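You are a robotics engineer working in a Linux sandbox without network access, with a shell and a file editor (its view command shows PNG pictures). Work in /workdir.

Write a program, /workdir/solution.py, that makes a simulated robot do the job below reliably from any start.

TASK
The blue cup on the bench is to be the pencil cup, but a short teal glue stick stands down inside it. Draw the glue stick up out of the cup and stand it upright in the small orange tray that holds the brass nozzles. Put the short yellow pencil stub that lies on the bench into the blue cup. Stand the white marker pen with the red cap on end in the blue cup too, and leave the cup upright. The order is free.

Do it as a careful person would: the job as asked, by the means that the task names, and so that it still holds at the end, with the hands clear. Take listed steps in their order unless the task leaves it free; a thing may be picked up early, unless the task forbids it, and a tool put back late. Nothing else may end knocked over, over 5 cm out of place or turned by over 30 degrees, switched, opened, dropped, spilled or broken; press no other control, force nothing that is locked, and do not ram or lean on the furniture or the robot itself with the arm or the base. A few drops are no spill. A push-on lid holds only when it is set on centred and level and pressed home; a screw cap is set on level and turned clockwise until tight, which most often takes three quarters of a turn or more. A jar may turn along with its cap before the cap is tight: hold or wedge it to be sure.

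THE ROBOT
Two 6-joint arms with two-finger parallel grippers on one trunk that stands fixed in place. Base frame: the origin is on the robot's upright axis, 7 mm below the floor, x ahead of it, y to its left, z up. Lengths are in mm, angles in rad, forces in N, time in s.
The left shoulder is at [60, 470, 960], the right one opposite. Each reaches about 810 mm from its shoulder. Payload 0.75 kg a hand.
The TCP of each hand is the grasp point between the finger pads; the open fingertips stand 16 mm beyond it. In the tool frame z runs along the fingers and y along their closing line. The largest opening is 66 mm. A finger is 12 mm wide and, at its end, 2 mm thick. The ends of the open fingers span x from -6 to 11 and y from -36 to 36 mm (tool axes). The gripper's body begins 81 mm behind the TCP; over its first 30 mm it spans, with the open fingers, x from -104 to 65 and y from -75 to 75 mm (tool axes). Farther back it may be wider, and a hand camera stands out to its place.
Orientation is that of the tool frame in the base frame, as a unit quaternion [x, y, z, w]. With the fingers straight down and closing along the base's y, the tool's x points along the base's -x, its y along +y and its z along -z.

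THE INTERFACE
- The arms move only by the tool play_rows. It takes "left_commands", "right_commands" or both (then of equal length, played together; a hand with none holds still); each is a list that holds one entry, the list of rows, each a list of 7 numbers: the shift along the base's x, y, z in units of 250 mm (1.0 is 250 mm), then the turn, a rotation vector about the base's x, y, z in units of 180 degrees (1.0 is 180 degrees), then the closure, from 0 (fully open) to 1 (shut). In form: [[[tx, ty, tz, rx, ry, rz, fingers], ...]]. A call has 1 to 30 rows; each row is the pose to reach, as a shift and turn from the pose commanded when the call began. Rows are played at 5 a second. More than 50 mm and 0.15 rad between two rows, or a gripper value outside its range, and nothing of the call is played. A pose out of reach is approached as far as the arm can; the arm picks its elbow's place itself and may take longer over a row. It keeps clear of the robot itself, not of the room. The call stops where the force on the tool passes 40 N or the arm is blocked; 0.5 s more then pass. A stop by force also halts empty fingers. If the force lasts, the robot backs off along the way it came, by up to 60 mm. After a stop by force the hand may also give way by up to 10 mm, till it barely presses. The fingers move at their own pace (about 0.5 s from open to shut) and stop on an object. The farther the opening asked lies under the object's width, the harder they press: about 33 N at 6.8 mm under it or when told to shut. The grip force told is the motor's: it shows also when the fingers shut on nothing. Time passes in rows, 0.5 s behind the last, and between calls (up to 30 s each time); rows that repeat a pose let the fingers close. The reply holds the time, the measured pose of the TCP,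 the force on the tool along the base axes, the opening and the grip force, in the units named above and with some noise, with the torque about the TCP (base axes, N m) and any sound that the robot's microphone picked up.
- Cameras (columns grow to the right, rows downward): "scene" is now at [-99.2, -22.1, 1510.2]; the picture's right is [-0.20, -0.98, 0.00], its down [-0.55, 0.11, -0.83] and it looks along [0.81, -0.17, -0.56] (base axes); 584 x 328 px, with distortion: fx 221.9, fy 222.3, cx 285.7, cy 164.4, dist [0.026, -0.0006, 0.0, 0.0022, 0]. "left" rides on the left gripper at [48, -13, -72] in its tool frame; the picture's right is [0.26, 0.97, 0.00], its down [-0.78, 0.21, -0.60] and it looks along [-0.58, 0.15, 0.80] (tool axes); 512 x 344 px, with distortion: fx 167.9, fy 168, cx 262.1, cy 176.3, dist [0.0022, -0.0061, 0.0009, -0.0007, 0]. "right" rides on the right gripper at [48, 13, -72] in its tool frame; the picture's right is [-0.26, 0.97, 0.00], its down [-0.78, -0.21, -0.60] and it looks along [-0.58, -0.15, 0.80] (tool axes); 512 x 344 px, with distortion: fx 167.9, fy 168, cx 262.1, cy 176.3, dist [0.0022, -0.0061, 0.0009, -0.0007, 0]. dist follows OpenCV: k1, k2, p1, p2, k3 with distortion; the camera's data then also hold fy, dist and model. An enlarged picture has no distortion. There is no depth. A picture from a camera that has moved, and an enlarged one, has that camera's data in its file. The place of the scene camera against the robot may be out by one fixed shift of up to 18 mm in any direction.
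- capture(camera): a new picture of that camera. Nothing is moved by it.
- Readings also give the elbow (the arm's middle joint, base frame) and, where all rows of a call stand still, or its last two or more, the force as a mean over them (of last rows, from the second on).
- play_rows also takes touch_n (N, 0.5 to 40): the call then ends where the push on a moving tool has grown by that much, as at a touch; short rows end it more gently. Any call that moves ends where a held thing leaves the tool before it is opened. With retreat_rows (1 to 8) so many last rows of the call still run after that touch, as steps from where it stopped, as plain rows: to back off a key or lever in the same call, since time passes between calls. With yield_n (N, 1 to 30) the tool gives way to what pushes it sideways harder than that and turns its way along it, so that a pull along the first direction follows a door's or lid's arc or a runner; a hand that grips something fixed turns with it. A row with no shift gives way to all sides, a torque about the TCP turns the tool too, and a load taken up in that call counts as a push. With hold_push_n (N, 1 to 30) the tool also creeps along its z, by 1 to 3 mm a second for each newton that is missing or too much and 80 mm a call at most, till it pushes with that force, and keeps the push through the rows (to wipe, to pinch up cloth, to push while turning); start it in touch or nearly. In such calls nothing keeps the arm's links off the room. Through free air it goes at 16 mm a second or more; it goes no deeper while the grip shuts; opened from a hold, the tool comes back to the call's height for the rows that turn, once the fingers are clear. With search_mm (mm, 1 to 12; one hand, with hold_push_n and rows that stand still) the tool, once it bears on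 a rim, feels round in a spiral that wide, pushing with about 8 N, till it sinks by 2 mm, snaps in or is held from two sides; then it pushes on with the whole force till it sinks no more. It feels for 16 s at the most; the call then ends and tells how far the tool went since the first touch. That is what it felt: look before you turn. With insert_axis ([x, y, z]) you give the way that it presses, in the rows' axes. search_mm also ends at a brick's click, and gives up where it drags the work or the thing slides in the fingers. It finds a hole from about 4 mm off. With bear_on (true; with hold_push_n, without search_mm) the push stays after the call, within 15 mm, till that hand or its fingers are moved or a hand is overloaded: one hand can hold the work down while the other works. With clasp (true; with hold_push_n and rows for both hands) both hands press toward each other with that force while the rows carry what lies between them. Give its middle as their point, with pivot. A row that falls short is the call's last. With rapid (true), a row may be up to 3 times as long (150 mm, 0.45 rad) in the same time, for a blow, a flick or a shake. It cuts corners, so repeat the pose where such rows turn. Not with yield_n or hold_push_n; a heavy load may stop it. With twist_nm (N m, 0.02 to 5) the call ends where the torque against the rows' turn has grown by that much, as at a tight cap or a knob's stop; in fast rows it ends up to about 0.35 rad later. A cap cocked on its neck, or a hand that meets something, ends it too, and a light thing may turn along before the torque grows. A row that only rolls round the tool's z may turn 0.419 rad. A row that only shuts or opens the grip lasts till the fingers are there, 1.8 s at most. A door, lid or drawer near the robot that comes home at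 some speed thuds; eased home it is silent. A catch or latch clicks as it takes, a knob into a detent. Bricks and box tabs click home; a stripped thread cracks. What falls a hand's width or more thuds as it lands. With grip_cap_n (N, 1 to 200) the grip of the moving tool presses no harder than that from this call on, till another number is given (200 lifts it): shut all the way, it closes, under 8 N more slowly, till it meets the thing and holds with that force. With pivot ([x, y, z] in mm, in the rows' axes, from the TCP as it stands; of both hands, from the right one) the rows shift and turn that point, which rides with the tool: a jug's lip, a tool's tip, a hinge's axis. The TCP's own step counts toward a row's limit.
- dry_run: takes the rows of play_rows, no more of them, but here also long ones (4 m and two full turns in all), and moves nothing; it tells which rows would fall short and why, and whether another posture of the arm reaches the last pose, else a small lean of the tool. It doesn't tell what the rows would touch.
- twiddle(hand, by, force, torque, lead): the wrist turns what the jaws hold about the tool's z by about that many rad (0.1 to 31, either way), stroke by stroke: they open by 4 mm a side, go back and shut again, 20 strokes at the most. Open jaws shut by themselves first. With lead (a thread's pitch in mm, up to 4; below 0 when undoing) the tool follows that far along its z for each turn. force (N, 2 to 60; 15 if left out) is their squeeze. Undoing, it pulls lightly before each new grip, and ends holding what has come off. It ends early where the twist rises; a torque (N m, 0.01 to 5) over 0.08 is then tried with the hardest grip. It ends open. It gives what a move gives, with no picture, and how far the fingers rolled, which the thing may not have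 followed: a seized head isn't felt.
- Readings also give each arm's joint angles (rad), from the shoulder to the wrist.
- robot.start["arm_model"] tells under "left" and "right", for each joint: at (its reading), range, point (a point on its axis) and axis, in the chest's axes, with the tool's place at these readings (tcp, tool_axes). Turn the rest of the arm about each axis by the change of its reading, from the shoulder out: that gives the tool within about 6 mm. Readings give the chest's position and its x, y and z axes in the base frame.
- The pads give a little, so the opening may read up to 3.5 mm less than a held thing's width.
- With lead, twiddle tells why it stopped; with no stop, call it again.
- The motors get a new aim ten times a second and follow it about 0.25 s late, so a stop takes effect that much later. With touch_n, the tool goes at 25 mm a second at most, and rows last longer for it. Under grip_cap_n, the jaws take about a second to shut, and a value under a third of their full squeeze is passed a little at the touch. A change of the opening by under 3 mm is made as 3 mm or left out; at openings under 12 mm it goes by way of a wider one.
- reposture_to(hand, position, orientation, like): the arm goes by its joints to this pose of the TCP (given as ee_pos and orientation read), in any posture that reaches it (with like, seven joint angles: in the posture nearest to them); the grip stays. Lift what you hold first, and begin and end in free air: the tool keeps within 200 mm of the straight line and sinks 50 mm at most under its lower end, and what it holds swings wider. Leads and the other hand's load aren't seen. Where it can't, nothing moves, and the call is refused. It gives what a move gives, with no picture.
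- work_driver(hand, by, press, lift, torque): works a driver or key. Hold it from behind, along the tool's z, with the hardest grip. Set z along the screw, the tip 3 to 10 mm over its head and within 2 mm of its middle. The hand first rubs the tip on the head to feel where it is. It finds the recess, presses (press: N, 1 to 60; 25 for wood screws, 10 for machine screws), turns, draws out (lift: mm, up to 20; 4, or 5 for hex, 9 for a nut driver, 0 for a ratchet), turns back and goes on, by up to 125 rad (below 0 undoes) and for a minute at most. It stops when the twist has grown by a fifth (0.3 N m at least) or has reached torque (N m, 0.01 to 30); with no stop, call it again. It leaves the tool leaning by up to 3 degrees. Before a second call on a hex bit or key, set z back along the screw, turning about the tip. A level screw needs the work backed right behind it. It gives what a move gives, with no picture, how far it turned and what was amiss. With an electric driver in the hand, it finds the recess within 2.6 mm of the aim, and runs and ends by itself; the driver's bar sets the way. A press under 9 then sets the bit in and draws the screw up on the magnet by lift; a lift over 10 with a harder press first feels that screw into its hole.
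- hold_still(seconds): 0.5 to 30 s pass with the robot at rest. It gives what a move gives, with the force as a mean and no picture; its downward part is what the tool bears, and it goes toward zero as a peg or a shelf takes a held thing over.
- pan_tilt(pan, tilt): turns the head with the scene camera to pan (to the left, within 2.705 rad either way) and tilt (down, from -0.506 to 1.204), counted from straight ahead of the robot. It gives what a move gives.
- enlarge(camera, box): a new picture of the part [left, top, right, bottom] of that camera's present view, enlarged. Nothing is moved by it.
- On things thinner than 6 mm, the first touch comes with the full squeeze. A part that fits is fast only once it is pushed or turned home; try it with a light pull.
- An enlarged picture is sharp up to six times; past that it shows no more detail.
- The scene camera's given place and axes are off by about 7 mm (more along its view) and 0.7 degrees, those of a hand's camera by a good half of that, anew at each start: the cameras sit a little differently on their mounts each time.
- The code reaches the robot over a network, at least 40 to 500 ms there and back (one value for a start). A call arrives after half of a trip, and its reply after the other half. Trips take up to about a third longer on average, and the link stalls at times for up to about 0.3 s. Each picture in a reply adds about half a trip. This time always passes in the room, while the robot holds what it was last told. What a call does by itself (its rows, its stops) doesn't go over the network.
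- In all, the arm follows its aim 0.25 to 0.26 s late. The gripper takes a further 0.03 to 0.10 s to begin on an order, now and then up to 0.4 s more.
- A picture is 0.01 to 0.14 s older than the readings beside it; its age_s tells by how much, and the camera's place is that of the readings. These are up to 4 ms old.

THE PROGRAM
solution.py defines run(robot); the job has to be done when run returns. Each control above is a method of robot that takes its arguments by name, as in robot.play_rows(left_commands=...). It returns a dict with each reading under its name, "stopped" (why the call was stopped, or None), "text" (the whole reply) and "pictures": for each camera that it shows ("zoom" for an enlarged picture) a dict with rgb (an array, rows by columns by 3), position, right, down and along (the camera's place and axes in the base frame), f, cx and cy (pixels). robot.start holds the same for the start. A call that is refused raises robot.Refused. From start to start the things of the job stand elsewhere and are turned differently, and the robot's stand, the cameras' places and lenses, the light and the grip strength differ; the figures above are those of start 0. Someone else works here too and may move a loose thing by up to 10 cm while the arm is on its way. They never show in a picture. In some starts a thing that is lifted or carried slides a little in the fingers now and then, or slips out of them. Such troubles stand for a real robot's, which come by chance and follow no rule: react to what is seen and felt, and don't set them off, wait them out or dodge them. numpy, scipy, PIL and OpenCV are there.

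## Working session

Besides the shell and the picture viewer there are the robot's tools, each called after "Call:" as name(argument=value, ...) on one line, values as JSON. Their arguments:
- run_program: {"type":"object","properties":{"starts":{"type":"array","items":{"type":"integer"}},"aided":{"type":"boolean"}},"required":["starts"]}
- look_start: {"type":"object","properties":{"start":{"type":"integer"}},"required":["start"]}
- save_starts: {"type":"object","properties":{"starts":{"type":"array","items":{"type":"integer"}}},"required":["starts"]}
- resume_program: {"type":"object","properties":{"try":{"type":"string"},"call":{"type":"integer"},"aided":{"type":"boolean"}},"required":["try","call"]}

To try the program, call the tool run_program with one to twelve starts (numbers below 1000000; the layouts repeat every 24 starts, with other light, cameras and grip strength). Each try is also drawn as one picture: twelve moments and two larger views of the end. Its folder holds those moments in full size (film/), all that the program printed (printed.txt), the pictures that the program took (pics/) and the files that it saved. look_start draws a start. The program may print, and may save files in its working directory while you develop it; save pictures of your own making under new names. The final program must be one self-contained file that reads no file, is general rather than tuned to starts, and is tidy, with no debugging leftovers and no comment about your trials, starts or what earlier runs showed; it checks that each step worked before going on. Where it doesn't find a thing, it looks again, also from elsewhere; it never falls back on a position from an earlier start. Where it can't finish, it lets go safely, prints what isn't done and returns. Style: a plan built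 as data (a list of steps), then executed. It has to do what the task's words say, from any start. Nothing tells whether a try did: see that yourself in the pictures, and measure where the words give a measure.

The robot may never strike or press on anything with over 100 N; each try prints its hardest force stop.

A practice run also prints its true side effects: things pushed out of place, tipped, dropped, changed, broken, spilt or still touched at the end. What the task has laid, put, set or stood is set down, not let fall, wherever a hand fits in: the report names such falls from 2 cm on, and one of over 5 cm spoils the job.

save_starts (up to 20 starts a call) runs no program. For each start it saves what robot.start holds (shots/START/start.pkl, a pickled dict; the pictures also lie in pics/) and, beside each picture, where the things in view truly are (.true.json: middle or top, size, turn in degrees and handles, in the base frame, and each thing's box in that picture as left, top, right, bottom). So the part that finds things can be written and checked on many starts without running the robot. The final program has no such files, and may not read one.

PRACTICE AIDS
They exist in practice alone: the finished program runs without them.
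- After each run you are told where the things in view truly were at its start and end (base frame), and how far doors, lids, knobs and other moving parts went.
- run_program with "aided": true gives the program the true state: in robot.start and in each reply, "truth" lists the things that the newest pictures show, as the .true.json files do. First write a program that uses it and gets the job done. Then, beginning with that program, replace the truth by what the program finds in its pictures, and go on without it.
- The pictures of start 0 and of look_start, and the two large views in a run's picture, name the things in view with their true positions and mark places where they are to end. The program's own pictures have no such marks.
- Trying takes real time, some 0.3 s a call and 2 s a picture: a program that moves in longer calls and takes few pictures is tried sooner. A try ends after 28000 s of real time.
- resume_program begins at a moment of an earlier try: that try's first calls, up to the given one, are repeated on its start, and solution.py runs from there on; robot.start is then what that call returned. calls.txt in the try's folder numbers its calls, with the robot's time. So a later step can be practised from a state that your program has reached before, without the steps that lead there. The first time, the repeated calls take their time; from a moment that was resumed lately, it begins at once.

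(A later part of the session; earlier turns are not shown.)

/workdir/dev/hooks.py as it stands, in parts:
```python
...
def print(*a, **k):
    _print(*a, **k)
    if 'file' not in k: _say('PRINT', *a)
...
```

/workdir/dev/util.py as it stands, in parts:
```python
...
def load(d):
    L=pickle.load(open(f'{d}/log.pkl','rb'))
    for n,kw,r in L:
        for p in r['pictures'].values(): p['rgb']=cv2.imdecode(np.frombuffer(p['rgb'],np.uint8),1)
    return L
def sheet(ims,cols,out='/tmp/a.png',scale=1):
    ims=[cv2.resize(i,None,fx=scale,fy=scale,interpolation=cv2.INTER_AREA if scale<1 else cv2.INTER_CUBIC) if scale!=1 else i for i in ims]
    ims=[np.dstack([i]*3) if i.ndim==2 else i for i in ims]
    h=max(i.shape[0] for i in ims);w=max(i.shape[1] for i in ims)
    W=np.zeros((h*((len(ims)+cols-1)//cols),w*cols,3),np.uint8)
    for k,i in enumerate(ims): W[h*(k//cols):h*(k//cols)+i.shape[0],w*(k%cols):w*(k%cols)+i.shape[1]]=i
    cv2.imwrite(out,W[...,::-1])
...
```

```bash
cd /workdir; cat parts/e_arm* parts/f_eyes*
```

```text
# -------------------------------------------------------------------------------------------------------- arms

class Dropped(Trouble):
    """The held thing has left the fingers."""


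class Arm:
    """Drives one arm. The commands lead the soft joints by their sag and their friction."""
    FRICTION = np.array([2.6, 10.5, 5.3, 2.2, 2.8, 4.0]) / 1000
    SOFTNESS = np.array([1, 1, 0.52, 0.55, 0.55, 1.75]) / 1000
    MOST_TRIM = np.array([8, 12, 12, 10, 12, 15]) / 1000
    CLOSE_ENOUGH = np.array([1.0, 1.2, 2.0, 4.0, 4.0, 8.0]) / 1000

    def __init__(self, robot, world, side):
        self.robot, self.world, self.side, self.chain = robot, world, side, world.chains[side]
        self.command = self.chain.forward(self.joints - self.sag(self.joints))
        self.closure = 1 - min(self.opening / FULL_OPENING, 1)
        self.heading = np.zeros(6)    # the way each joint last went
        self.trim = np.zeros(6)       # what the model of sag and friction has lately missed

    @property
    def joints(self):
        return self.world.joints[self.side]

    @property
    def opening(self):
        return self.world.openings[self.side]

    @property
    def tool(self):
        return self.world.tool(self.side)

    @property
    def load(self):
        return self.world.held_by(self.side)

    def sag(self, joints):
        q = joints + 1e-4 * np.eye(7, 6)
        tool = self.chain.forward(q)
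        energy = (15.5 * np.cos(q[:, 1] + self.chain.crook) + 8.4 * np.cos(q[:, 1] + q[:, 2])
                  + 13.0 * tool[:, 2, 2] - 2.1 * tool[:, 2, 0])
        return (energy[6] - energy[:6]) * 1e4 * self.SOFTNESS

    def lead(self, joints):
        sag = self.sag(joints)
        return self.trim - sag + 0.92 * self.heading * (self.FRICTION + 0.36 * np.abs(sag))

    def play(self, poses):
        """Send commanded poses as rows. False if the robot stopped on the way."""
        queue = []
        for start, end in zip([self.command, *poses], poses):
            step = max(norm(end[:3, 3] - start[:3, 3]) / 48, norm(rotvec_of(end[:3, :3] @ start[:3, :3].T)) / 0.145)
            queue += list(between(start, end, np.linspace(0, 1, int(step) + 2)[1:]))
        while queue:
            batch, queue = queue[:20], queue[20:]
            rows = [np.r_[(pose[:3, 3] - self.command[:3, 3]) / 250,
                          rotvec_of(pose[:3, :3] @ self.command[:3, :3].T) / np.pi, self.closure].tolist()
                    for pose in batch]
            reply = self.robot.play_rows(**{self.side + "_commands": [rows]})
            self.world.read(reply)
            self.command = batch[-1]
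            if reply["stopped"]:
                self.resume_after(reply["stopped"])
                return False
        return True

    def resume_after(self, reason):
        """After a stop, work out where the commanded pose has been left."""
        at_measured = "measured" in reason
        self.command = self.chain.forward(self.joints + (0 if at_measured else self.lead(self.joints)))

    def check_load(self):
        thing = self.load
        if thing is not None and self.opening < thing.half_x:
            self.world.forget(thing)
            raise Dropped(f"the {thing.name} slipped out of the fingers")

    def follow(self, path, learn=True):
        """Take the joints along a path of readings. The friction alone can stop a call, so it is taken up again."""
        for _ in range(4):
            commands, last = [], self.joints
            for joints in path:
                moving = np.abs(joints - last) > self.CLOSE_ENOUGH
                self.heading = np.where(moving, np.sign(joints - last), self.heading)
                if not commands:
                    commands.append(last + self.lead(last))
                last = np.where(moving, joints, last)
                commands.append(last + self.lead(last))
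            arrived = self.play(self.chain.forward(np.array(commands + commands[-1:])))
            self.check_load()
            if arrived:
                if learn:
                    self.trim = np.clip(self.trim + 0.7 * (last - self.joints), -self.MOST_TRIM, self.MOST_TRIM)
                return
            path = path[min(np.argmin(norm(path - self.joints)) + 1, len(path) - 1):]
        raise Trouble(f"the {self.side} arm is held up")

    def line(self, *poses, pace=12.0, learn=True):
        """Move the tool straight through true poses, by about pace a row."""
        way = []
        for start, end in zip([self.tool, *poses], poses):
            length = norm(end[:3, 3] - start[:3, 3]) + 150 * norm(rotvec_of(end[:3, :3] @ start[:3, :3].T))
            way += list(between(start, end, np.linspace(0, 1, int(length / pace) + 2)[1:]))
        path = self.world.joints_for(self.side, np.array(way))
        path = np.unwrap(np.vstack([self.joints, path]), axis=0)[1:]
        self.follow(np.clip(path, *self.chain.range.T), learn)

    def settle(self, pose, within=1.2):
        """Go to a true pose and correct until the tool is there."""
        for _ in range(6):
            self.line(pose)
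            if norm(self.tool[:3, 3] - pose[:3, 3]) < within:
                return
        if norm(self.tool[:3, 3] - pose[:3, 3]) > 5:
            raise Trouble(f"the {self.side} hand doesn't get to its place")

    def grip(self, opening):
        self.closure = float(np.clip(1 - opening / FULL_OPENING, 0, 1))
        self.play([self.command] * 3)

    def body(self, opening=None):
        """Points on the hand, in the tool frame."""
        return np.concatenate(hand_parts(self.side, self.opening if opening is None else opening))

    def travel(self, goal):
        """Go to joint readings on an arc that keeps the hand and its load clear of the things and the bench."""
        world, load, points = self.world, self.load, self.body()
        if load is not None:
            points = np.concatenate([points, apply(inv(self.tool) @ world.pose(load), load.hull[::3])])
        lifts = np.arange(0, 0.62, 0.03)
        path = np.linspace(self.joints, goal, 25)
        tools = world.tool(self.side, (path[:, None] - np.outer(lifts, np.eye(6)[1])).reshape(-1, 6))
        swept = apply(tools, points).reshape(len(path), len(lifts), -1, 3)
        room = np.minimum(world.distance(swept, [load]), swept[..., 2] - world.bench() - 20).min(axis=-1)
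        gone = np.r_[0, np.cumsum(norm(np.diff(swept[:, 0], axis=0)).max(axis=-1))]
        wanted = np.minimum(30, np.minimum(room[0, 0] + 0.3 * gone, room[-1, 0] + 0.3 * (gone[-1] - gone)) - 0.1)
        lift = lifts[np.argmax(room >= np.minimum(wanted, room.max(axis=1))[:, None], axis=1)]
        path[:, 1] -= np.minimum(np.maximum.accumulate(lift), np.maximum.accumulate(lift[::-1])[::-1])
        poses = self.chain.forward(path)
        turns = norm(rotvec_of(poses[1:, :3, :3] @ np.swapaxes(poses[:-1, :3, :3], 1, 2)))
        rows = np.r_[0, np.cumsum(np.maximum(norm(np.diff(poses[:, :3, 3], axis=0)) / 22, turns / 0.11) + 1e-6)]
        speed = np.minimum(1, 0.35 * (1 + np.arange(int(rows[-1]) + 3)))
        marks = np.cumsum(np.minimum(speed, speed[::-1]))
        self.follow(np.array([np.interp(marks * rows[-1] / marks[-1], rows, joint) for joint in path.T]).T)

    def travel_to(self, pose):
        self.travel(self.world.joints_for(self.side, pose))

    def park(self, bearing=0.1):
        """Fold the arm in front of its shoulder, out of the head's view of the work."""
        goal = np.array([bearing, -0.49, 1.8, 0.0, 1.75, 0.0])
        if np.abs(goal - self.joints).max() > 0.08:
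            self.travel(goal)


# ----------------------------------------------------------------------------------------------------- finding

def poses_in(vessel, rod):
    """Ways in which a rod may rest in a vessel, in the vessel's frame: upright, or tipped against the wall."""
    feet = disc(60, 5) + vessel.floor * UP
    feet = shift(feet[vessel.room(feet) > rod.half_x])
    leans = np.arange(0, 1.5, 0.04)
    tipped = (feet[::2, None] @ spins(20)).reshape(-1, 1, 4, 4) @ frame(turn_y(leans), np.outer(np.sin(leans), rod.half_x * UP))
    touching = vessel.distance(rod.spine(tipped, 16)[:, :, 1:]).min(axis=-1) < rod.half_x
    return np.concatenate([feet, tipped[np.arange(len(tipped)), touching.argmax(axis=1)]])


class Eyes:
    """Takes the pictures and finds the things in them."""

    def __init__(self, robot, world):
        self.robot, self.world = robot, world
        self.lenses = {camera: Lens(picture) for camera, picture in robot.start["pictures"].items()}

    def wide(self, camera):
        picture = self.robot.capture(camera=camera)["pictures"][camera]
        self.lenses[camera] = Lens(picture)
        return self.world.view(camera, picture)

    def close(self, camera, points):
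        """A picture that is enlarged round some points."""
        lens = self.lenses[camera]
        shares = np.clip(lens.project(apply(inv(self.world.eye(camera, lens)), points)) / lens.size, 0, 1)
        width = min(np.ptp(shares, axis=0).max() + (0.1 if camera == "scene" else 0.3), 0.95)
        corner = np.clip((shares.min(axis=0) + shares.max(axis=0) - width) / 2, 0, 1 - width)
        box = (np.array([corner, corner + width]) * lens.size).astype(int).ravel().tolist()
        return self.world.view(camera, self.robot.enlarge(camera=camera, box=box)["pictures"]["zoom"])

    def close_on(self, camera, *things):
        points = [apply(self.world.pose(thing), thing.hull) for thing in things]
        if camera in SIDES:
            points.append(apply(self.world.tool(camera), TIP[None]))
        return self.close(camera, np.concatenate(points))

    def support(self, view, thing, pose, reach=0.0):
        """How much of a thing's outline a picture bears out near a pose, and the slide in pixels for that."""
        line = view.outline(inv(self.world.eye(view.camera, view)) @ pose, thing, 40)
        if len(line):
            line = line.only(self.world.in_sight(view, apply(pose, line.points), [thing]))
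        if len(line) < 5:
            return 0.0, np.zeros(2)
        slide, score = view.best_slide(thing, line, reach * np.median(line.scales))
        return (score - 0.15) * len(line) / 40, slide

    def on_bench(self, view, thing, levels):
        """The best (score, pose) for each patch of the thing's colour, best first."""
        eye = self.world.eye(view.camera, view)
        (start, _), (end, colour) = ((0, None), *thing.bands)[-2:]
        mask = (view.map(colour) > 0.6) & (view.robot == 0)
        _, _, stats, centres = cv2.connectedComponentsWithStats(mask.astype(np.uint8))

        def resting(pixel, level, posture):
            middle = apply(posture, (start + end) / 2 * UP[None])[0]
            ray = eye[:3, :3] @ view.ray(pixel)
            depth = (level + middle[2] - eye[2, 3]) / min(ray[2], -1e-3)
            return shift(eye[:3, 3] + depth * ray - middle) @ posture, depth

        found = []
        for area, centre in zip(stats[1:, cv2.CC_STAT_AREA], centres[1:]):
            trials = []
            for level, posture in product(levels, thing.postures()) if area > 5 else ():
                pose, depth = resting(centre, level, posture)
                size = area * (depth / view.focal[0]) ** 2 / (2 * thing.half_y * max(end - start, 2 * thing.half_x))
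                if 0.12 < size < 3 and self.world.within_reach(pose[:3, 3]):
                    score, slide = self.support(view, thing, pose, reach=16)
                    trials.append((score, resting(centre + slide, level, posture)[0]))
            found += sorted(trials, key=lambda trial: -trial[0])[:1]
        return sorted(found, key=lambda trial: -trial[0])

    def best_of(self, view, thing, poses):
        return max(poses, key=lambda pose: self.support(view, thing, pose)[0])

    def adopt(self, view, thing, pose, spread=RESTING, source=None, parent="bench", pivot=None):
        """Believe a thing to be near a pose if the picture bears that out."""
        world, before = self.world, self.world.snapshot()
        source = source or partial(world.eye, view.camera, view)
        world.put(thing, pose, spread, source, parent, thing.length / 2 if pivot is None else pivot)
        fit = world.fit(view, [thing])
        if fit.confirms(thing) and fit.matched[thing] > 0.72 and fit.strain < 25:
            world.accept(fit)
            return True
        world.restore(before)
        return False

    def gauge_bench(self):
        """Find the cup with the head's camera; its size in the picture tells the height of the bench."""
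        world = self.world
        levels = world.chains["left"].shoulder[2] + np.arange(-330, 90, 30)
        for _, rough in self.on_bench(self.wide("scene"), CUP, levels)[:4]:
            view = self.close("scene", apply(rough, CUP.hull))
            for score, pose in self.on_bench(view, CUP, np.arange(levels[0], levels[-1], 10))[:1]:
                world.level = pose[2, 3]
                if score > 0.35 and self.adopt(view, CUP, pose):
                    return True
                world.level = None
        return False

    def seek_on_bench(self, camera, thing):
        world, levels = self.world, [self.world.bench()]
        known = [world.pose(other)[:3, 3] for other, berth in world.berths.items() if berth.parent == "bench"]
        for around in known[:1] * (camera == "scene") + [None]:
            survey = self.wide(camera) if around is None else self.close(camera, around + disc(330, 110))
            for score, rough in self.on_bench(survey, thing, levels)[:3]:
                if score > 0.25:
                    view = self.close(camera, apply(rough, thing.hull))
                    if any(score > 0.42 and self.adopt(view, thing, pose)
                           for score, pose in self.on_bench(view, thing, levels)[:1]):
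                        return True
        return False

    def seek_in(self, camera, rod, vessel):
        if vessel not in self.world.berths:
            return False
        view = self.close(camera, apply(self.world.pose(vessel), lathe([(50, 0), (50, rod.length)], 8)))
        self.world.observe(view)
        pose = self.best_of(view, rod, self.world.pose(vessel) @ poses_in(vessel, rod))
        return self.adopt(view, rod, pose, STANDING if tilt_of(pose) < 0.03 else LEANING, partial(self.world.pose, vessel))

    def seek(self, camera, thing):
        """Look for a thing where it should be, then on the bench, then in the vessels."""
        world = self.world
        if world.level is None:
            return self.gauge_bench()
        if thing in world.berths:
            view = self.close_on(camera, thing)
            if world.observe(view).confirms(thing):
                if thing is TRAY:
                    self.note_nozzles(view)
                return True
        world.forget(thing)
        return self.seek_on_bench(camera, thing) or (
            thing not in VESSELS and any(self.seek_in(camera, thing, vessel) for vessel in VESSELS))

    def seek_in_hand(self, view, thing):
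        """Find a held thing that has slid or turned between the fingers."""
        tool = self.world.tool(view.camera)
        slips = [twist(np.array([x, 0, z, 0, angle, 0])) for x, z, angle in
                 product(np.arange(-15, 16, 5), np.arange(-15, 16, 5), np.arange(-0.7, 0.71, 0.1))]
        pose = self.best_of(view, thing, tool @ slips @ inv(tool) @ self.world.pose(thing))
        return self.adopt(view, thing, pose, GRIPPED, partial(self.world.tool, view.camera), view.camera, (inv(pose) @ tool)[2, 3])

    def note_nozzles(self, view):
        """Mark where brass shows on the tray's floor."""
        world, berth = self.world, self.world.berths[TRAY]
        cells = disc(60, 1.5) + (TRAY.floor + 5) * UP
        cells = cells[TRAY.room(cells) > 3]
        points = apply(world.pose(TRAY), cells)
        eye = world.eye(view.camera, view)
        rays = unit(cells - apply(inv(world.pose(TRAY)), eye[None, :3, 3]))
        seen = world.in_sight(view, points) & (TRAY.room(cells - 5 * rays / rays[:, 2:]) > 3)
        if seen.sum() > 400:
            brass = sample(view.map("brass"), view.project(apply(inv(eye), points[seen]))[:, None])[:, 0]
            berth.clutter = np.concatenate([berth.clutter, cells[seen][brass > np.median(brass) + 0.33]])

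    def watch(self, side, *things):
        """Look with the head and with a hand. Trouble if one of the things is not where it was."""
        world, load = self.world, self.world.held_by(side)
        overview = world.observe(self.close_on("scene", *things))
        view = self.close_on(side, *things)
        for thing in things:
            if thing is not load and overview.refutes(thing) and world.vessel_of(thing) is None:
                world.forget(thing)
        fit = world.observe(view)
        for thing in things:
            if not (fit.confirms(thing) or thing is load and self.seek_in_hand(view, thing)
                    or overview.confirms(thing) and not fit.refutes(thing)):
                raise Trouble(f"the {thing.name} is not where it was")
        if TRAY in things:
            self.note_nozzles(view)
```

```bash
cd /workdir; cat parts/g_grasp* parts/h_job*; cat dev/hooks.py dev/logwrap.py dev/draw.py dev/ed.py dev/ov.py dev/util.py dev/tru.py
```

```text
# ---------------------------------------------------------------------------------------------------- grasping

RELEASE_PLAY = 8.0    # how much wider than a rod the fingers open to let it go


def standing(world, rod, vessel):
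    """Upright poses on the roomiest spot of a vessel's floor, in the vessel's frame, as one ring of turns."""
    feet = disc(60, 1.0) + vessel.floor * UP
    feet = feet[vessel.room(feet) > rod.half_y]
    others = [rod] + [thing for thing in world.berths if world.vessel_of(thing) is not vessel]
    contents = world.distance(rod.spine(world.pose(vessel) @ shift(feet), 24), others).min(axis=1)
    clutter = norm(feet[:, None, :2] - world.berths[vessel].clutter[:, :2]).min(axis=1, initial=1e3) - 2
    room = np.min([vessel.room(feet), contents, clutter], axis=0)
    return [(0.0, shift(feet[np.argmax(room - 0.03 * norm(feet))]) @ spins(36))]


def leaning(world, rod, vessel):
    """Rings of poses with the head just short of a cup's wall, which leave room for the marker, and their costs."""
    rings = []
    for lean, gap in product((0.3, 0.42), (0, 4, 8)):
        head = np.array([rod.length * np.sin(lean), 0, vessel.floor + rod.length * np.cos(lean)])
        foot = [vessel.room(head) - rod.half_x - 5, 0, vessel.floor + rod.half_x * np.sin(lean) + gap]
        rings.append((8 * (lean - 0.3) + gap, spins(36) @ frame(turn_y(lean), foot)))
    return rings


def backed(tool, by):
    return tool @ shift(-by * UP)


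def raised(pose, by):
    return shift(by * UP) @ pose


def shortfall(value, wanted, scale):
    return (np.maximum(wanted - value, 0) / scale) ** 2


def awkwardness(arm, tools):
    """A cost of tool poses for a stretched elbow, a straight wrist and joints near their stops."""
    q = arm.world.joints_for(arm.side, tools)
    margins = np.minimum(q - arm.chain.range[:, 0], arm.chain.range[:, 1] - q)
    return (shortfall(q[:, 2], 1.05, 0.2) + shortfall(q[:, 2], 0.6, 0.02) + shortfall(q[:, 4], 0.65, 0.12)
            + shortfall(margins, 0.3, 0.05).sum(axis=1) + 0.25 * q[:, 3] ** 2 + 0.05 * q[:, 5] ** 2)


def crowding(arm, tools, opening, rod):
    """A cost of tool poses at which the hand comes near the bench or a thing other than the rod."""
    world, points = arm.world, arm.body(opening)
    swept, back = apply(tools, points), TIP[2] - points[:, 2]
    near_things = shortfall(world.distance(swept, [rod]) / np.interp(back, [0, 50, 100], [5, 7, 22]), 1, 0.16)
    near_bench = shortfall(swept[:, back > 45, 2] - world.bench(), 27, 4)
    return near_things.max(axis=1) + near_bench.max(axis=1)


def best_release(arm, rod, hold, vessel, rings):
    """The cost and the pose of the best spot for a rod's end, given the tool's pose in that end's frame."""
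    best = np.inf, None
    for base, spots in rings:
        if base < best[0]:
            tools = arm.world.pose(vessel) @ spots @ hold
            costs = base + (awkwardness(arm, tools) + awkwardness(arm, raised(tools, 80))) / 2
            few = np.argsort(costs)[:9]
            costs = costs[few] + crowding(arm, tools[few], 2 * rod.half_y + RELEASE_PLAY, rod)
            best = min(best, (costs.min(), spots[few[costs.argmin()]]), key=lambda release: release[0])
    return best


@dataclass
class Grasp:
    cost: float
    arm: Arm
    hold: np.ndarray    # the tool's pose in the rod's frame
    opening: float


def holds(rod, lying, slant, flip, grip):
    """Tool poses all round a rod, in the frame of the end that will go down, with their costs.

    The fingers point at that end by the angle slant; on a lying rod their tips come down to the bench.
    """
    if lying:
        widest = 0.55 if rod.half_x > 5 else 0.2
        angles = np.linspace(-widest, widest, 11)
        depths = (rod.half_x - rod.half_y * np.abs(np.sin(angles))) / np.cos(angles) - 5 * np.sin(slant)
        costs = 6 * (angles / widest) ** 2 + 6 * (angles / widest) ** 4
    else:
        angles = np.linspace(0, 2 * np.pi, 24 if rod.half_x > 5 else 2, endpoint=False)
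        depths, costs = np.full(len(angles), 7.0), np.zeros(len(angles))
    tips = np.outer(depths, [1, 0, 0]) + (rod.length - grip) * UP
    return frame(turn_z(angles)) @ frame(turn_y(np.pi / 2 + slant) @ turn_z(flip), tips) @ shift(-TIP), costs


def best_grasp(arms, world, rod, vessel, rings):
    """The grasp that is easiest both to take where the rod is and to let go of on one of the spots."""
    pose, grasps = world.pose(rod), []
    lying = abs(pose[2, 2]) < 0.2
    for arm, (end, dislike), slant, flip, grip in product(
            arms, zip(rod.ends(), rod.end_costs), np.radians(np.arange(10, 76, 5)), (0, np.pi), rod.grips):
        poses, costs = holds(rod, lying, slant, flip, grip)
        tools = pose @ end @ poses
        costs = costs + dislike + 3 * (flip > 0) + (max(rod.grips) - grip) / 10
        costs += (awkwardness(arm, tools) + awkwardness(arm, raised(tools, 40 if lying else 80))) / 2
        for index in np.argsort(costs)[:3]:
            if costs[index] < min([100] + [grasp.cost for grasp in grasps]):
                cost = costs[index] + best_release(arm, rod, poses[index], vessel, rings)[0]
                way_in = np.array([backed(tools[index], by) for by in (0, 20, 40, 60)])
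                grasps += [Grasp(cost + crowding(arm, way_in, 2 * (rod.half_y + play), rod).max() + (11 - play) / 2,
                                 arm, end @ poses[index], 2 * (rod.half_y + play)) for play in (11, 6)]
    grasp = min(grasps, key=lambda grasp: grasp.cost, default=None)
    if grasp is None or grasp.cost > 60:
        raise Trouble(f"no hand gets at the {rod.name}")
    return grasp


# --------------------------------------------------------------------------------------------------------- job

@dataclass
class Step:
    """Bring a rod into a vessel."""
    aim: str
    rod: Rod
    vessel: Thing
    spots: Callable    # where it may be let go
    lean: float        # how far it may lean in the end


PLAN = [
    Step("stand the glue stick in the tray", GLUE, TRAY, standing, lean=0.1),
    Step("put the pencil stub into the cup", PENCIL, CUP, leaning, lean=np.pi / 2),
    Step("stand the marker pen in the cup", MARKER, CUP, standing, lean=0.7),
]


class Job:
    ATTEMPTS = 3

    def __init__(self, robot):
        self.robot, self.world = robot, World(robot.start)
        self.eyes = Eyes(robot, self.world)
        self.arms = [Arm(robot, self.world, side) for side in SIDES]

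    def park(self, bearing=0.1, but=None):
        for arm in self.arms:
            if arm is not but:
                arm.park(bearing)

    def turn_head(self, pan, tilt):
        self.robot.pan_tilt(pan=float(pan), tilt=float(tilt))
        self.world.belief.loosen("scene", 0.5 * np.array(SCENE_ERROR))
        self.eyes.wide("scene")

    def peer_into(self, vessel):
        """Bring a free hand's camera over a vessel. Returns its arm."""
        world = self.world
        leans = spins(24)[:, None] @ frame(turn_y(np.pi - np.array([0.3, 0.55, 0.8])))
        tools = (shift(world.pose(vessel)[:3, 3] + 175 * UP) @ leans[:, :, None] @ spins(18)).reshape(-1, 4, 4)
        choices = []
        for arm in self.arms:
            aside = norm((tools @ world.mounts[arm.side] - tools)[:, :2, 3])
            costs = awkwardness(arm, tools) + (aside / 25) ** 2 + 1e3 * (arm.load is not None)
            choices.append((costs.min(), arm, tools[costs.argmin()]))
        _, arm, tool = min(choices, key=lambda choice: choice[0])
        self.park(but=arm)
        arm.grip(FULL_OPENING)
        arm.travel_to(tool)
        return arm

    def vantages(self):
        """Set up one way of looking after another, and yield the camera for it."""
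        self.park()
        yield "scene"
        for vessel in VESSELS:
            if vessel in self.world.berths:
                arm = self.peer_into(vessel)
                self.world.observe(self.eyes.wide(arm.side))
                yield arm.side
        self.park(bearing=0.8)
        yield "scene"
        self.park()
        for pan in (0.7, -0.7, 0.0):
            self.turn_head(pan, 0.8)
            yield "scene"

    def find(self, thing):
        if not any(self.eyes.seek(camera, thing) for camera in self.vantages()):
            raise Missing(f"the {thing.name} is nowhere to be seen")

    def holds_good(self, step):
        lean = tilt_of(self.world.pose(step.rod))
        if len(step.rod.ends()) > 1:
            lean = min(lean, np.pi - lean)
        return self.world.vessel_of(step.rod) is step.vessel and lean <= step.lean

    def pick(self, step):
        """Take the step's rod up. Returns the arm that holds it."""
        world, rod = self.world, step.rod
        grasp = best_grasp(self.arms, world, rod, step.vessel, step.spots(world, rod, step.vessel))
        arm, source = grasp.arm, world.vessel_of(rod)

        def goal():
            return world.pose(rod) @ grasp.hold

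        self.park(but=arm)
        arm.grip(grasp.opening)
        far = backed(goal(), 70)
        arm.travel_to(raised(far, max(world.bench() + 120 - far[2, 3], 0)))
        world.observe(self.eyes.wide(arm.side))
        for back in (60, 25):
            self.eyes.watch(arm.side, rod)
            arm.line(backed(goal(), back))
        self.eyes.watch(arm.side, rod)
        arm.settle(backed(goal(), 15), within=2)
        arm.settle(backed(goal(), 4 if source is None else 0))
        if abs(world.pose(rod)[2, 2]) < 0.2:
            arm.line(raised(goal(), -2), learn=False)
        arm.grip(0)
        if not 2 * rod.half_y - 5 < arm.opening < 2 * rod.half_y + 4:
            raise Trouble(f"the fingers didn't close on the {rod.name}")
        world.grasped(rod, arm.side)
        arm.line(raised(arm.tool, 25 + (0 if source is None else source.length)), pace=8)
        return arm

    def place(self, step, arm):
        """Set the held rod down in the step's vessel, let go and draw back."""
        world, rod, vessel = self.world, step.rod, step.vessel
        end = max(rod.ends(), key=lambda end: norm((inv(arm.tool) @ world.pose(rod) @ end)[:3, 3]))

        def hold():
            return inv(world.pose(rod) @ end) @ arm.tool

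        def goal(height):
            return raised(world.pose(vessel) @ spot @ hold(), height)

        def choose_spot():
            cost, best = best_release(arm, rod, hold(), vessel, step.spots(world, rod, vessel))
            if cost > 80:
                raise Trouble(f"the hand can't bring the {rod.name} into the {vessel.name}")
            return best

        spot, rim = choose_spot(), vessel.length - vessel.floor
        self.park(but=arm)
        arm.travel_to(goal(rim + 35))
        self.eyes.watch(arm.side, rod, vessel)
        spot = choose_spot()
        for height in (rim + 12, 12):
            arm.settle(goal(height), within=2)
            self.eyes.watch(arm.side, rod, vessel)
        arm.settle(goal(6))
        arm.line(goal(-2), pace=3, learn=False)
        if arm.tool[2, 3] > goal(5)[2, 3]:
            raise Trouble(f"the {rod.name} doesn't reach the floor of the {vessel.name}")
        world.put(rod, world.pose(rod), LEANING, partial(world.tool, arm.side), pivot=end[2, 3])
        arm.grip(2 * rod.half_y + RELEASE_PLAY)
        arm.line(backed(arm.tool, 25), pace=5)
        self.draw_back(arm)

    def draw_back(self, arm):
        """Get a hand out from among the things."""
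        if arm.tool[2, 3] < self.world.bench() + 190:
            back = backed(arm.tool, 30 if arm.load is None else 0)
            arm.line(back, raised(back, 60))

    def recover(self):
        for arm in self.arms:
            if arm.load is None and arm.closure > 0.9:
                arm.grip(arm.opening + RELEASE_PLAY)
            self.draw_back(arm)

    def carry_out(self, step):
        """Work at a step until it is seen to hold. Returns what is amiss, or None."""
        amiss = "it doesn't hold"
        for _ in range(self.ATTEMPTS):
            try:
                arm = next((arm for arm in self.arms if arm.load is step.rod), None)
                self.find(step.vessel)
                if arm is None:
                    self.find(step.rod)
                    if self.holds_good(step):
                        return None
                    arm = self.pick(step)
                self.place(step, arm)
            except Missing as trouble:
                return str(trouble)
            except Trouble as trouble:
                amiss = str(trouble)
                print(f"{step.aim}: {amiss}; trying again")
                self.recover()
        return amiss

    def execute(self, plan):
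        for thing in (*VESSELS, *(step.rod for step in plan)):
            self.find(thing)
        for step in plan:
            amiss = self.carry_out(step)
            print(f"{step.aim}: " + ("done" if amiss is None else f"NOT done, {amiss}"))
            if amiss: return
        self.park()


def run(robot):
    Job(robot).execute(PLAN)


import os as _os, time as _t
exec_t0 = _t.process_time()
_dbg = open('dbg.txt', 'w'); _os.makedirs('ov', exist_ok=True)
np.set_printoptions(precision=1, suppress=True, linewidth=200)
def _n(): return len(globals().get('_LOG', [])) - 1
def _say(*a): print(f'[{_n()}]', *a, file=_dbg, flush=True)
_print = print
def print(*a, **k):
    _print(*a, **k)
    if 'file' not in k: _say('PRINT', *a)
def _ft(f): return f'strain {f.strain:.0f} ' + ' '.join(f'{t.name[:3]} {f.shown[t]:.2f}/{f.matched[t]:.2f}' for t in f.shown)
def _save(w, v, text):
    cv2.imwrite(f'ov/{_n():03d}_{v.camera}.jpg', overlay(w, v, 2, f'{_n()} ' + text)[..., ::-1], [cv2.IMWRITE_JPEG_QUALITY, 85])
def _wrap(cls, name, after):
    old = getattr(cls, name)
    def f(self, *a, **k):
        r = old(self, *a, **k); after(self, r, *a, **k); return r
    setattr(cls, name, f)
def _obs(w, f, v, *a, **k): _say('obs', v.camera, _ft(f), f'bench {w.bench():.1f}'); _save(w, v, _ft(f))
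_wrap(World, 'observe', _obs)
def _fit(w, f, *a, **k): w._last = f
_wrap(World, 'fit', _fit)
def _adopt(e, ok, v, t, pose, *a, **k):
    _say('adopt', t.name, ok, _ft(e.world._last), (e.world.pose(t) if ok else pose)[:3, 3], f'tilt {np.degrees(tilt_of(e.world.pose(t) if ok else pose)):.0f}'); _save(e.world, v, f'adopt {t.name} {ok}')
_wrap(Eyes, 'adopt', _adopt)
_wrap(Arm, 'grip', lambda a, r, o: _say('grip', a.side, round(o, 1), '->', a.opening))
_wrap(Arm, 'resume_after', lambda a, r, why: _say('STOP', why))
_wrap(Arm, 'line', lambda a, r, *p, **k: _say(' line', a.side, a.tool[:3, 3], 'miss', a.tool[:3, 3] - p[-1][:3, 3]))
_wrap(Arm, 'travel', lambda a, r, q: _say(' travel', a.side, a.tool[:3, 3], np.round(q, 2).tolist()))
_bg = best_grasp
def best_grasp(*a, **k):
    g = _bg(*a, **k); _say('GRASP', a[2].name, g.arm.side, round(g.cost, 1), g.opening, 'slant', round(np.degrees(np.arcsin(-g.hold[2, 2])))); return g


import pickle as _pickle, time as _time, traceback as _tb
class _Logged:
    def __init__(self, robot):
        self._r = robot; self.start = robot.start; self.Refused = robot.Refused
        self.log = [('start', {}, self._pack(robot.start))]
    def _pack(self, r):
        r = dict(r); r['pictures'] = {k: dict(p, rgb=cv2.imencode('.png', p['rgb'])[1].tobytes()) for k, p in r.get('pictures', {}).items()}
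        return r
    def __getattr__(self, name):
        def f(**kw):
            try:
                r = getattr(self._r, name)(**kw)
            except self._r.Refused as e:
                self.log.append((name, kw, {'refused': str(e), 'pictures': {}})); raise
            self.log.append((name, kw, self._pack(r)))
            return r
        return f
_run = run
def run(robot):
    w = _Logged(robot)
    globals()['_LOG'] = w.log
    try:
        _run(w)
    finally:
        _pickle.dump(w.log, open('log.pkl', 'wb'))
def overlay(w, v, K=2, text=''):
    im = cv2.resize(v.rgb, None, fx=K, fy=K, interpolation=cv2.INTER_CUBIC)
    m = cv2.resize(v.robot, None, fx=K, fy=K, interpolation=cv2.INTER_NEAREST)
    cv2.drawContours(im, cv2.findContours(m, cv2.RETR_LIST, cv2.CHAIN_APPROX_NONE)[0], -1, (90, 90, 160), 1)
    tr = [ThingTrack(w, v, t) for t in w.berths]
    if v.camera in SIDES and w.held_by(v.camera) is None: tr += [FingerTrack(w, v, s) for s in (-1, 1)]
    for t in tr:
        line = t.outline(w.belief.mean)
        if not len(line): continue
        noise = 0.45 + 0.35 * line.scales
        hits, found = v.edges(line, 1 + 2.2 * np.median(noise)); found &= t.believable(line, hits)
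        for p, f in zip(line.pixels, found):
            cv2.circle(im, tuple(np.round(((p + .5) * K - .5) * 16).astype(int).tolist()), 16, (0, 255, 0) if f else (255, 0, 255), -1, cv2.LINE_AA, 4)
    for i, l in enumerate(text.split('\n')):
        cv2.putText(im, l, (4, 14 + 15 * i), 0, .45, (0, 0, 0), 3); cv2.putText(im, l, (4, 14 + 15 * i), 0, .45, (255, 255, 0), 1)
    return im
def sub(f,a,b):
    import glob
    f=glob.glob(f'/workdir/parts/{f}_*.py')[0] if len(f)==1 else f
    s=open(f).read(); assert s.count(a)==1,(f,a,s.count(a)); open(f,'w').write(s.replace(a,b))
def span(f,a,b,new):
    import glob
    f=glob.glob(f'/workdir/parts/{f}_*.py')[0] if len(f)==1 else f
    s=open(f).read(); assert s.count(a)==1,(f,a,s.count(a)); i=s.index(a); j=s.index(b,i+1) if b else len(s); open(f,'w').write(s[:i]+new+s[j:])
import sys,glob,cv2; sys.path.insert(0,'/workdir/dev')
from util import sheet
d=sorted(glob.glob(f'/workdir/runs/*{sys.argv[1]}'))[-1]
fs=[f for a in sys.argv[2:] for f in sorted(glob.glob(d+'/ov/*.jpg')) if int(a.split('-')[0])<=int(f.split('/')[-1][:3])<=int(a.split('-')[-1])]
n=len(fs); sheet([cv2.imread(f)[...,::-1] for f in fs],1 if n==1 else 2 if n<=4 else 3,scale=1 if n==1 else .7 if n<=4 else .5); print(n)
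import pickle, numpy as np, cv2
def load(d):
    L=pickle.load(open(f'{d}/log.pkl','rb'))
    for n,kw,r in L:
        for p in r['pictures'].values(): p['rgb']=cv2.imdecode(np.frombuffer(p['rgb'],np.uint8),1)
    return L
def sheet(ims,cols,out='/tmp/a.png',scale=1):
    ims=[cv2.resize(i,None,fx=scale,fy=scale,interpolation=cv2.INTER_AREA if scale<1 else cv2.INTER_CUBIC) if scale!=1 else i for i in ims]
    ims=[np.dstack([i]*3) if i.ndim==2 else i for i in ims]
    h=max(i.shape[0] for i in ims);w=max(i.shape[1] for i in ims)
    W=np.zeros((h*((len(ims)+cols-1)//cols),w*cols,3),np.uint8)
    for k,i in enumerate(ims): W[h*(k//cols):h*(k//cols)+i.shape[0],w*(k%cols):w*(k%cols)+i.shape[1]]=i
    cv2.imwrite(out,W[...,::-1])
def truth(L):
    T={}
    for n,kw,r in L:
        for t in r.get('truth',[]):
            if 'size' in t and 'centre' in t: T.setdefault(t['name'],t)
    return T
import sys; sys.path.insert(0,'parts')
def joint_trace(L,h):
    from kin import Chain,frame,turn,Rotation
    ch=Chain(L[0][2],h)
    rd=lambda r:frame(Rotation.from_quat(r[h+'_orientation']).as_matrix(),r[h+'_ee_pos'])
    cmd=rd(L[0][2]); out=[]
    for n,kw,r in L:
        if n=='play_rows' and h+'_commands' in kw and 'refused' not in r:
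            rows=np.array(kw[h+'_commands'][0])
            path=frame(turn(rows[:,3:6]*np.pi)@cmd[:3,:3],cmd[:3,3]+rows[:,:3]*250); cmd=path[-1]
            if r['stopped']: cmd=rd(r)
            out.append((ch.inverse(path),np.array(r[h+'_joint angles'])[[0,1,3,4,5,6]],r,kw))
    return ch,out
import json, glob, numpy as np
from sol import *
NAMES={CUP:'printed cup',TRAY:'screw tray',MARKER:'marker pen',PENCIL:'carpenter pencil',GLUE:'glue stick'}
def true_poses(T):
    o={}
    z=(T['printed cup']['foot_top_z'][0]+T['printed cup']['centre'][2]-37.6+T['screw tray']['centre'][2]-12.5)/3
    for k,n in NAMES.items():
        t=T[n]; c=np.array(t['centre']); y=np.radians(t['yaw'])
        if k in(CUP,TRAY): o[k]=frame(turn_z(y),[c[0],c[1],z])
        elif k is GLUE: o[k]=frame(np.eye(3),[c[0],c[1],z+9])
        elif k is MARKER: o[k]=frame(turn_z(y)@turn_y(np.pi/2),[c[0],c[1],z+9])@shift([0,0,-67.5])
        else: o[k]=frame(turn_z(y+np.pi/2)@turn_y(np.pi/2),[c[0],c[1],z+3.3])@shift([0,0,-31])
    return o,z
```

```bash
cd /workdir; ls runs | tail -8; cat runs/010_start4/dbg.txt | cut -c1-170; ls runs/010_start4/ov runs/010_start4; du -sh runs shots
```

```text
007_start43
007_start44
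007_start45
007_start46
007_start47
008_start4
009_start4
010_start4
[2]  travel left [ 277.5  448.6 1130.5] [0.1, -0.49, 1.8, 0.0, 1.75, 0.0]
[4]  travel right [ 275.5 -447.4 1130.8] [0.1, -0.49, 1.8, 0.0, 1.75, 0.0]
[6] adopt cup True strain 0 cup 1.00/0.92 [525.1  34.8 870.2] tilt 0
[8] adopt tray True strain 0 tra 1.00/1.00 [520.4 256.1 869.6] tilt 0
[14] obs scene strain 0 tra 0.60/1.00 cup 1.00/0.92 bench 869.5
[14] adopt glue stick True strain 2 glu 0.60/0.94 [522.9  34.4 877.6] tilt 0
[16] adopt pencil stub True strain 0 pen 1.00/0.90 [395.7  14.1 871.8] tilt 90
[18] adopt marker pen True strain 0 mar 1.00/0.82 [ 686.5 -229.2  876.4] tilt 90
[19] obs scene strain 0 tra 1.00/1.00 cup 0.12/1.00 bench 867.5
[20] obs scene strain 0 tra 0.27/1.00 cup 0.92/1.00 glu 0.62/0.95 bench 867.8
[20] GRASP glue stick left 0.2 46.6 slant 50
[21] grip left 46.6 -> 47.0
[23]  travel left [ 488.1   65.2 1019.7] [0.74, 0.37, 1.37, 0.05, 0.7, -0.08]
[24] obs left strain 7 cup 0.65/0.97 glu 0.62/0.95 mar 0.82/0.92 bench 854.2
[25] obs scene strain 0 tra 0.27/0.94 cup 0.92/1.00 glu 0.62/0.95 bench 854.2
[26] obs left strain 1 cup 0.72/0.95 glu 0.67/0.97 mar 0.73/0.93 bench 854.9
[27]  line left [495.   53.1 996.9] miss [-0.1  1.1  1.8]
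[28] obs scene strain 0 tra 0.27/0.94 cup 0.73/1.00 glu 0.47/0.93 bench 854.9
[29] obs left strain 1 cup 0.78/0.98 glu 0.60/1.00 mar 0.30/1.00 bench 855.3
[30]  line left [512.2  35.9 968.6] miss [ 1.3  0.6 -0.2]
[31] obs scene strain 0 tra 0.27/0.94 cup 0.67/1.00 glu 0.10/0.83 bench 855.3
[32] obs left strain 0 cup 0.70/0.98 glu 0.60/0.97 mar 0.17/1.00 bench 855.2
[33]  line left [514.4  31.2 961.5] miss [-1.4  0.8  0.5]
[34]  line left [521.4  21.6 948.2] miss [-1.2 -2.  -1.4]
[35]  line left [522.5  22.2 947.8] miss [-0.2 -1.4 -1.8]
[36]  line left [523.1  24.8 946.6] miss [ 0.4  1.2 -2.9]
[37]  line left [523.7  25.1 947.7] miss [ 1.1  1.5 -1.8]
[38]  line left [522.5  23.8 948.9] miss [-0.2  0.2 -0.7]
[39] grip left 0 -> 23.8
[40]  line left [ 520.8   24.1 1054.4] miss [-1.2  0.1  4.7]
[41]  travel left [521.9 277.1 996.2] [0.25, 0.18, 1.71, 0.55, 0.79, -1.05]
[42] obs scene strain 6 tra 1.00/0.97 cup 0.65/1.00 glu 0.53/0.88 pen 0.53/1.00 bench 852.4
[43] obs left strain 10 tra 0.42/0.72 cup 0.42/1.00 glu 0.67/0.78 pen 1.00/0.90 bench 852.6
[44]  line left [525.9 281.  961.8] miss [-0.4  1.3  0.7]
[45] obs scene strain 0 tra 0.92/1.00 cup 0.55/1.00 glu 0.58/0.77 pen 0.48/1.00 bench 852.6
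[46] obs left strain 1 tra 0.53/0.91 cup 0.15/0.89 glu 0.67/0.50 pen 1.00/0.95 bench 853.2
[46] adopt glue stick False strain 5 glu 0.72/0.60 [540.2 263.1 887.3] tilt 23
[47]  line left [527.3 279.8 944.3] miss [0.4 0.1 5.8]
[48]  line left [527.9 278.7 944. ] miss [ 0.9 -1.   5.5]
[49]  line left [528.  278.6 944. ] miss [ 1.  -1.1  5.5]
[50]  line left [528.1 279.  944. ] miss [ 1.1 -0.7  5.5]
[51]  line left [528.9 279.2 943.7] miss [ 1.9 -0.5  5.2]
[52]  line left [528.8 279.1 943.7] miss [ 1.8 -0.6  5.2]
[52] PRINT stand the glue stick in the tray: the left hand doesn't get to its place; trying again
[53]  line left [528.7 280.5 990.7] miss [ -0.1   1.4 -13.1]
[54]  travel left [ 279.6  439.8 1133.8] [0.1, -0.49, 1.8, 0.0, 1.75, 0.0]
[55] obs scene strain 1 tra 1.00/1.00 cup 0.12/1.00 bench 853.3
[57]  travel left [555.3 234.8 985.8] [0.34, 0.34, 1.54, 0.48, 0.78, -0.93]
[58] obs scene strain 1 tra 1.00/0.90 cup 1.00/1.00 glu 0.55/0.67 pen 0.48/1.00 bench 853.4
[59] obs left strain 0 cup 0.50/1.00 pen 0.70/0.74 tra 0.18/0.00 glu 0.68/0.00 bench 853.3
[59] adopt glue stick False strain 1 glu 0.57/0.56 [587.5 194.  922.6] tilt 43
[59] PRINT stand the glue stick in the tray: the glue stick is not where it was; trying again
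[60]  line left [ 554.5  234.6 1042.2] miss [-1.  -0.8 -3. ]
[62]  travel left [ 279.8  442.4 1133.7] [0.1, -0.49, 1.8, 0.0, 1.75, 0.0]
[63] obs scene strain 0 tra 1.00/1.00 bench 853.2
[65]  travel left [554.  230.8 986. ] [0.35, 0.35, 1.48, 0.4, 0.84, -0.85]
[66] obs scene strain 1 tra 1.00/0.92 cup 1.00/1.00 glu 0.55/0.70 pen 0.48/1.00 bench 853.3
[67] obs left strain 0 cup 0.45/0.96 pen 0.62/0.78 tra 0.20/0.00 glu 0.70/0.00 bench 853.2
[67] adopt glue stick False strain 3 glu 0.68/0.51 [579.3 196.9 915.9] tilt 41
[67] PRINT stand the glue stick in the tray: the glue stick is not where it was; trying again
[68]  line left [ 554.7  228.8 1045.3] miss [ 0.7 -1.3 -0.3]
[68] PRINT stand the glue stick in the tray: NOT done, the glue stick is not where it was
runs/010_start4:
calls.txt
dbg.txt
film
film.png
log.pkl
ov
pics
printed.txt
solution.py

runs/010_start4/ov:
006_scene.jpg
008_scene.jpg
014_scene.jpg
016_scene.jpg
018_scene.jpg
019_scene.jpg
020_scene.jpg
024_left.jpg
025_scene.jpg
026_left.jpg
028_scene.jpg
029_left.jpg
031_scene.jpg
032_left.jpg
042_scene.jpg
043_left.jpg
045_scene.jpg
046_left.jpg
055_scene.jpg
058_scene.jpg
059_left.jpg
063_scene.jpg
066_scene.jpg
067_left.jpg
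512M	runs
56M	shots
```

```bash
cd /workdir; cat > /tmp/v.py <<'E'
import sys; sys.path.insert(0,'/workdir/dev')
from util import *
L=load('runs/010_start4')
ims=[list(L[i][2]['pictures'].values())[0]['rgb'] for i in (42,43,45,46)]
sheet(ims,2,scale=1.6)
for i in (42,43,45,46):
    for t in L[i][2].get('truth',[]):
        if 'glue' in t['name']: print(i,t)
E
python3 /tmp/v.py
```

```text
42 {'name': 'glue stick', 'centre': [519.0, 284.0, 957.0], 'size': [25.0, 24.0, 97.0], 'yaw': -136.0, 'tilt': 0, 'foot_top_z': [908.0, 1006.0]}
43 {'name': 'glue stick', 'centre': [519.0, 284.0, 957.0], 'size': [25.0, 24.0, 97.0], 'yaw': -136.0, 'tilt': 0, 'foot_top_z': [908.0, 1006.0]}
45 {'name': 'glue stick', 'centre': [522.0, 285.0, 924.0], 'size': [25.0, 24.0, 97.0], 'yaw': -137.0, 'tilt': 1, 'foot_top_z': [875.0, 972.0]}
46 {'name': 'glue stick', 'centre': [522.0, 285.0, 924.0], 'size': [25.0, 24.0, 97.0], 'yaw': -137.0, 'tilt': 1, 'foot_top_z': [875.0, 972.0]}
```

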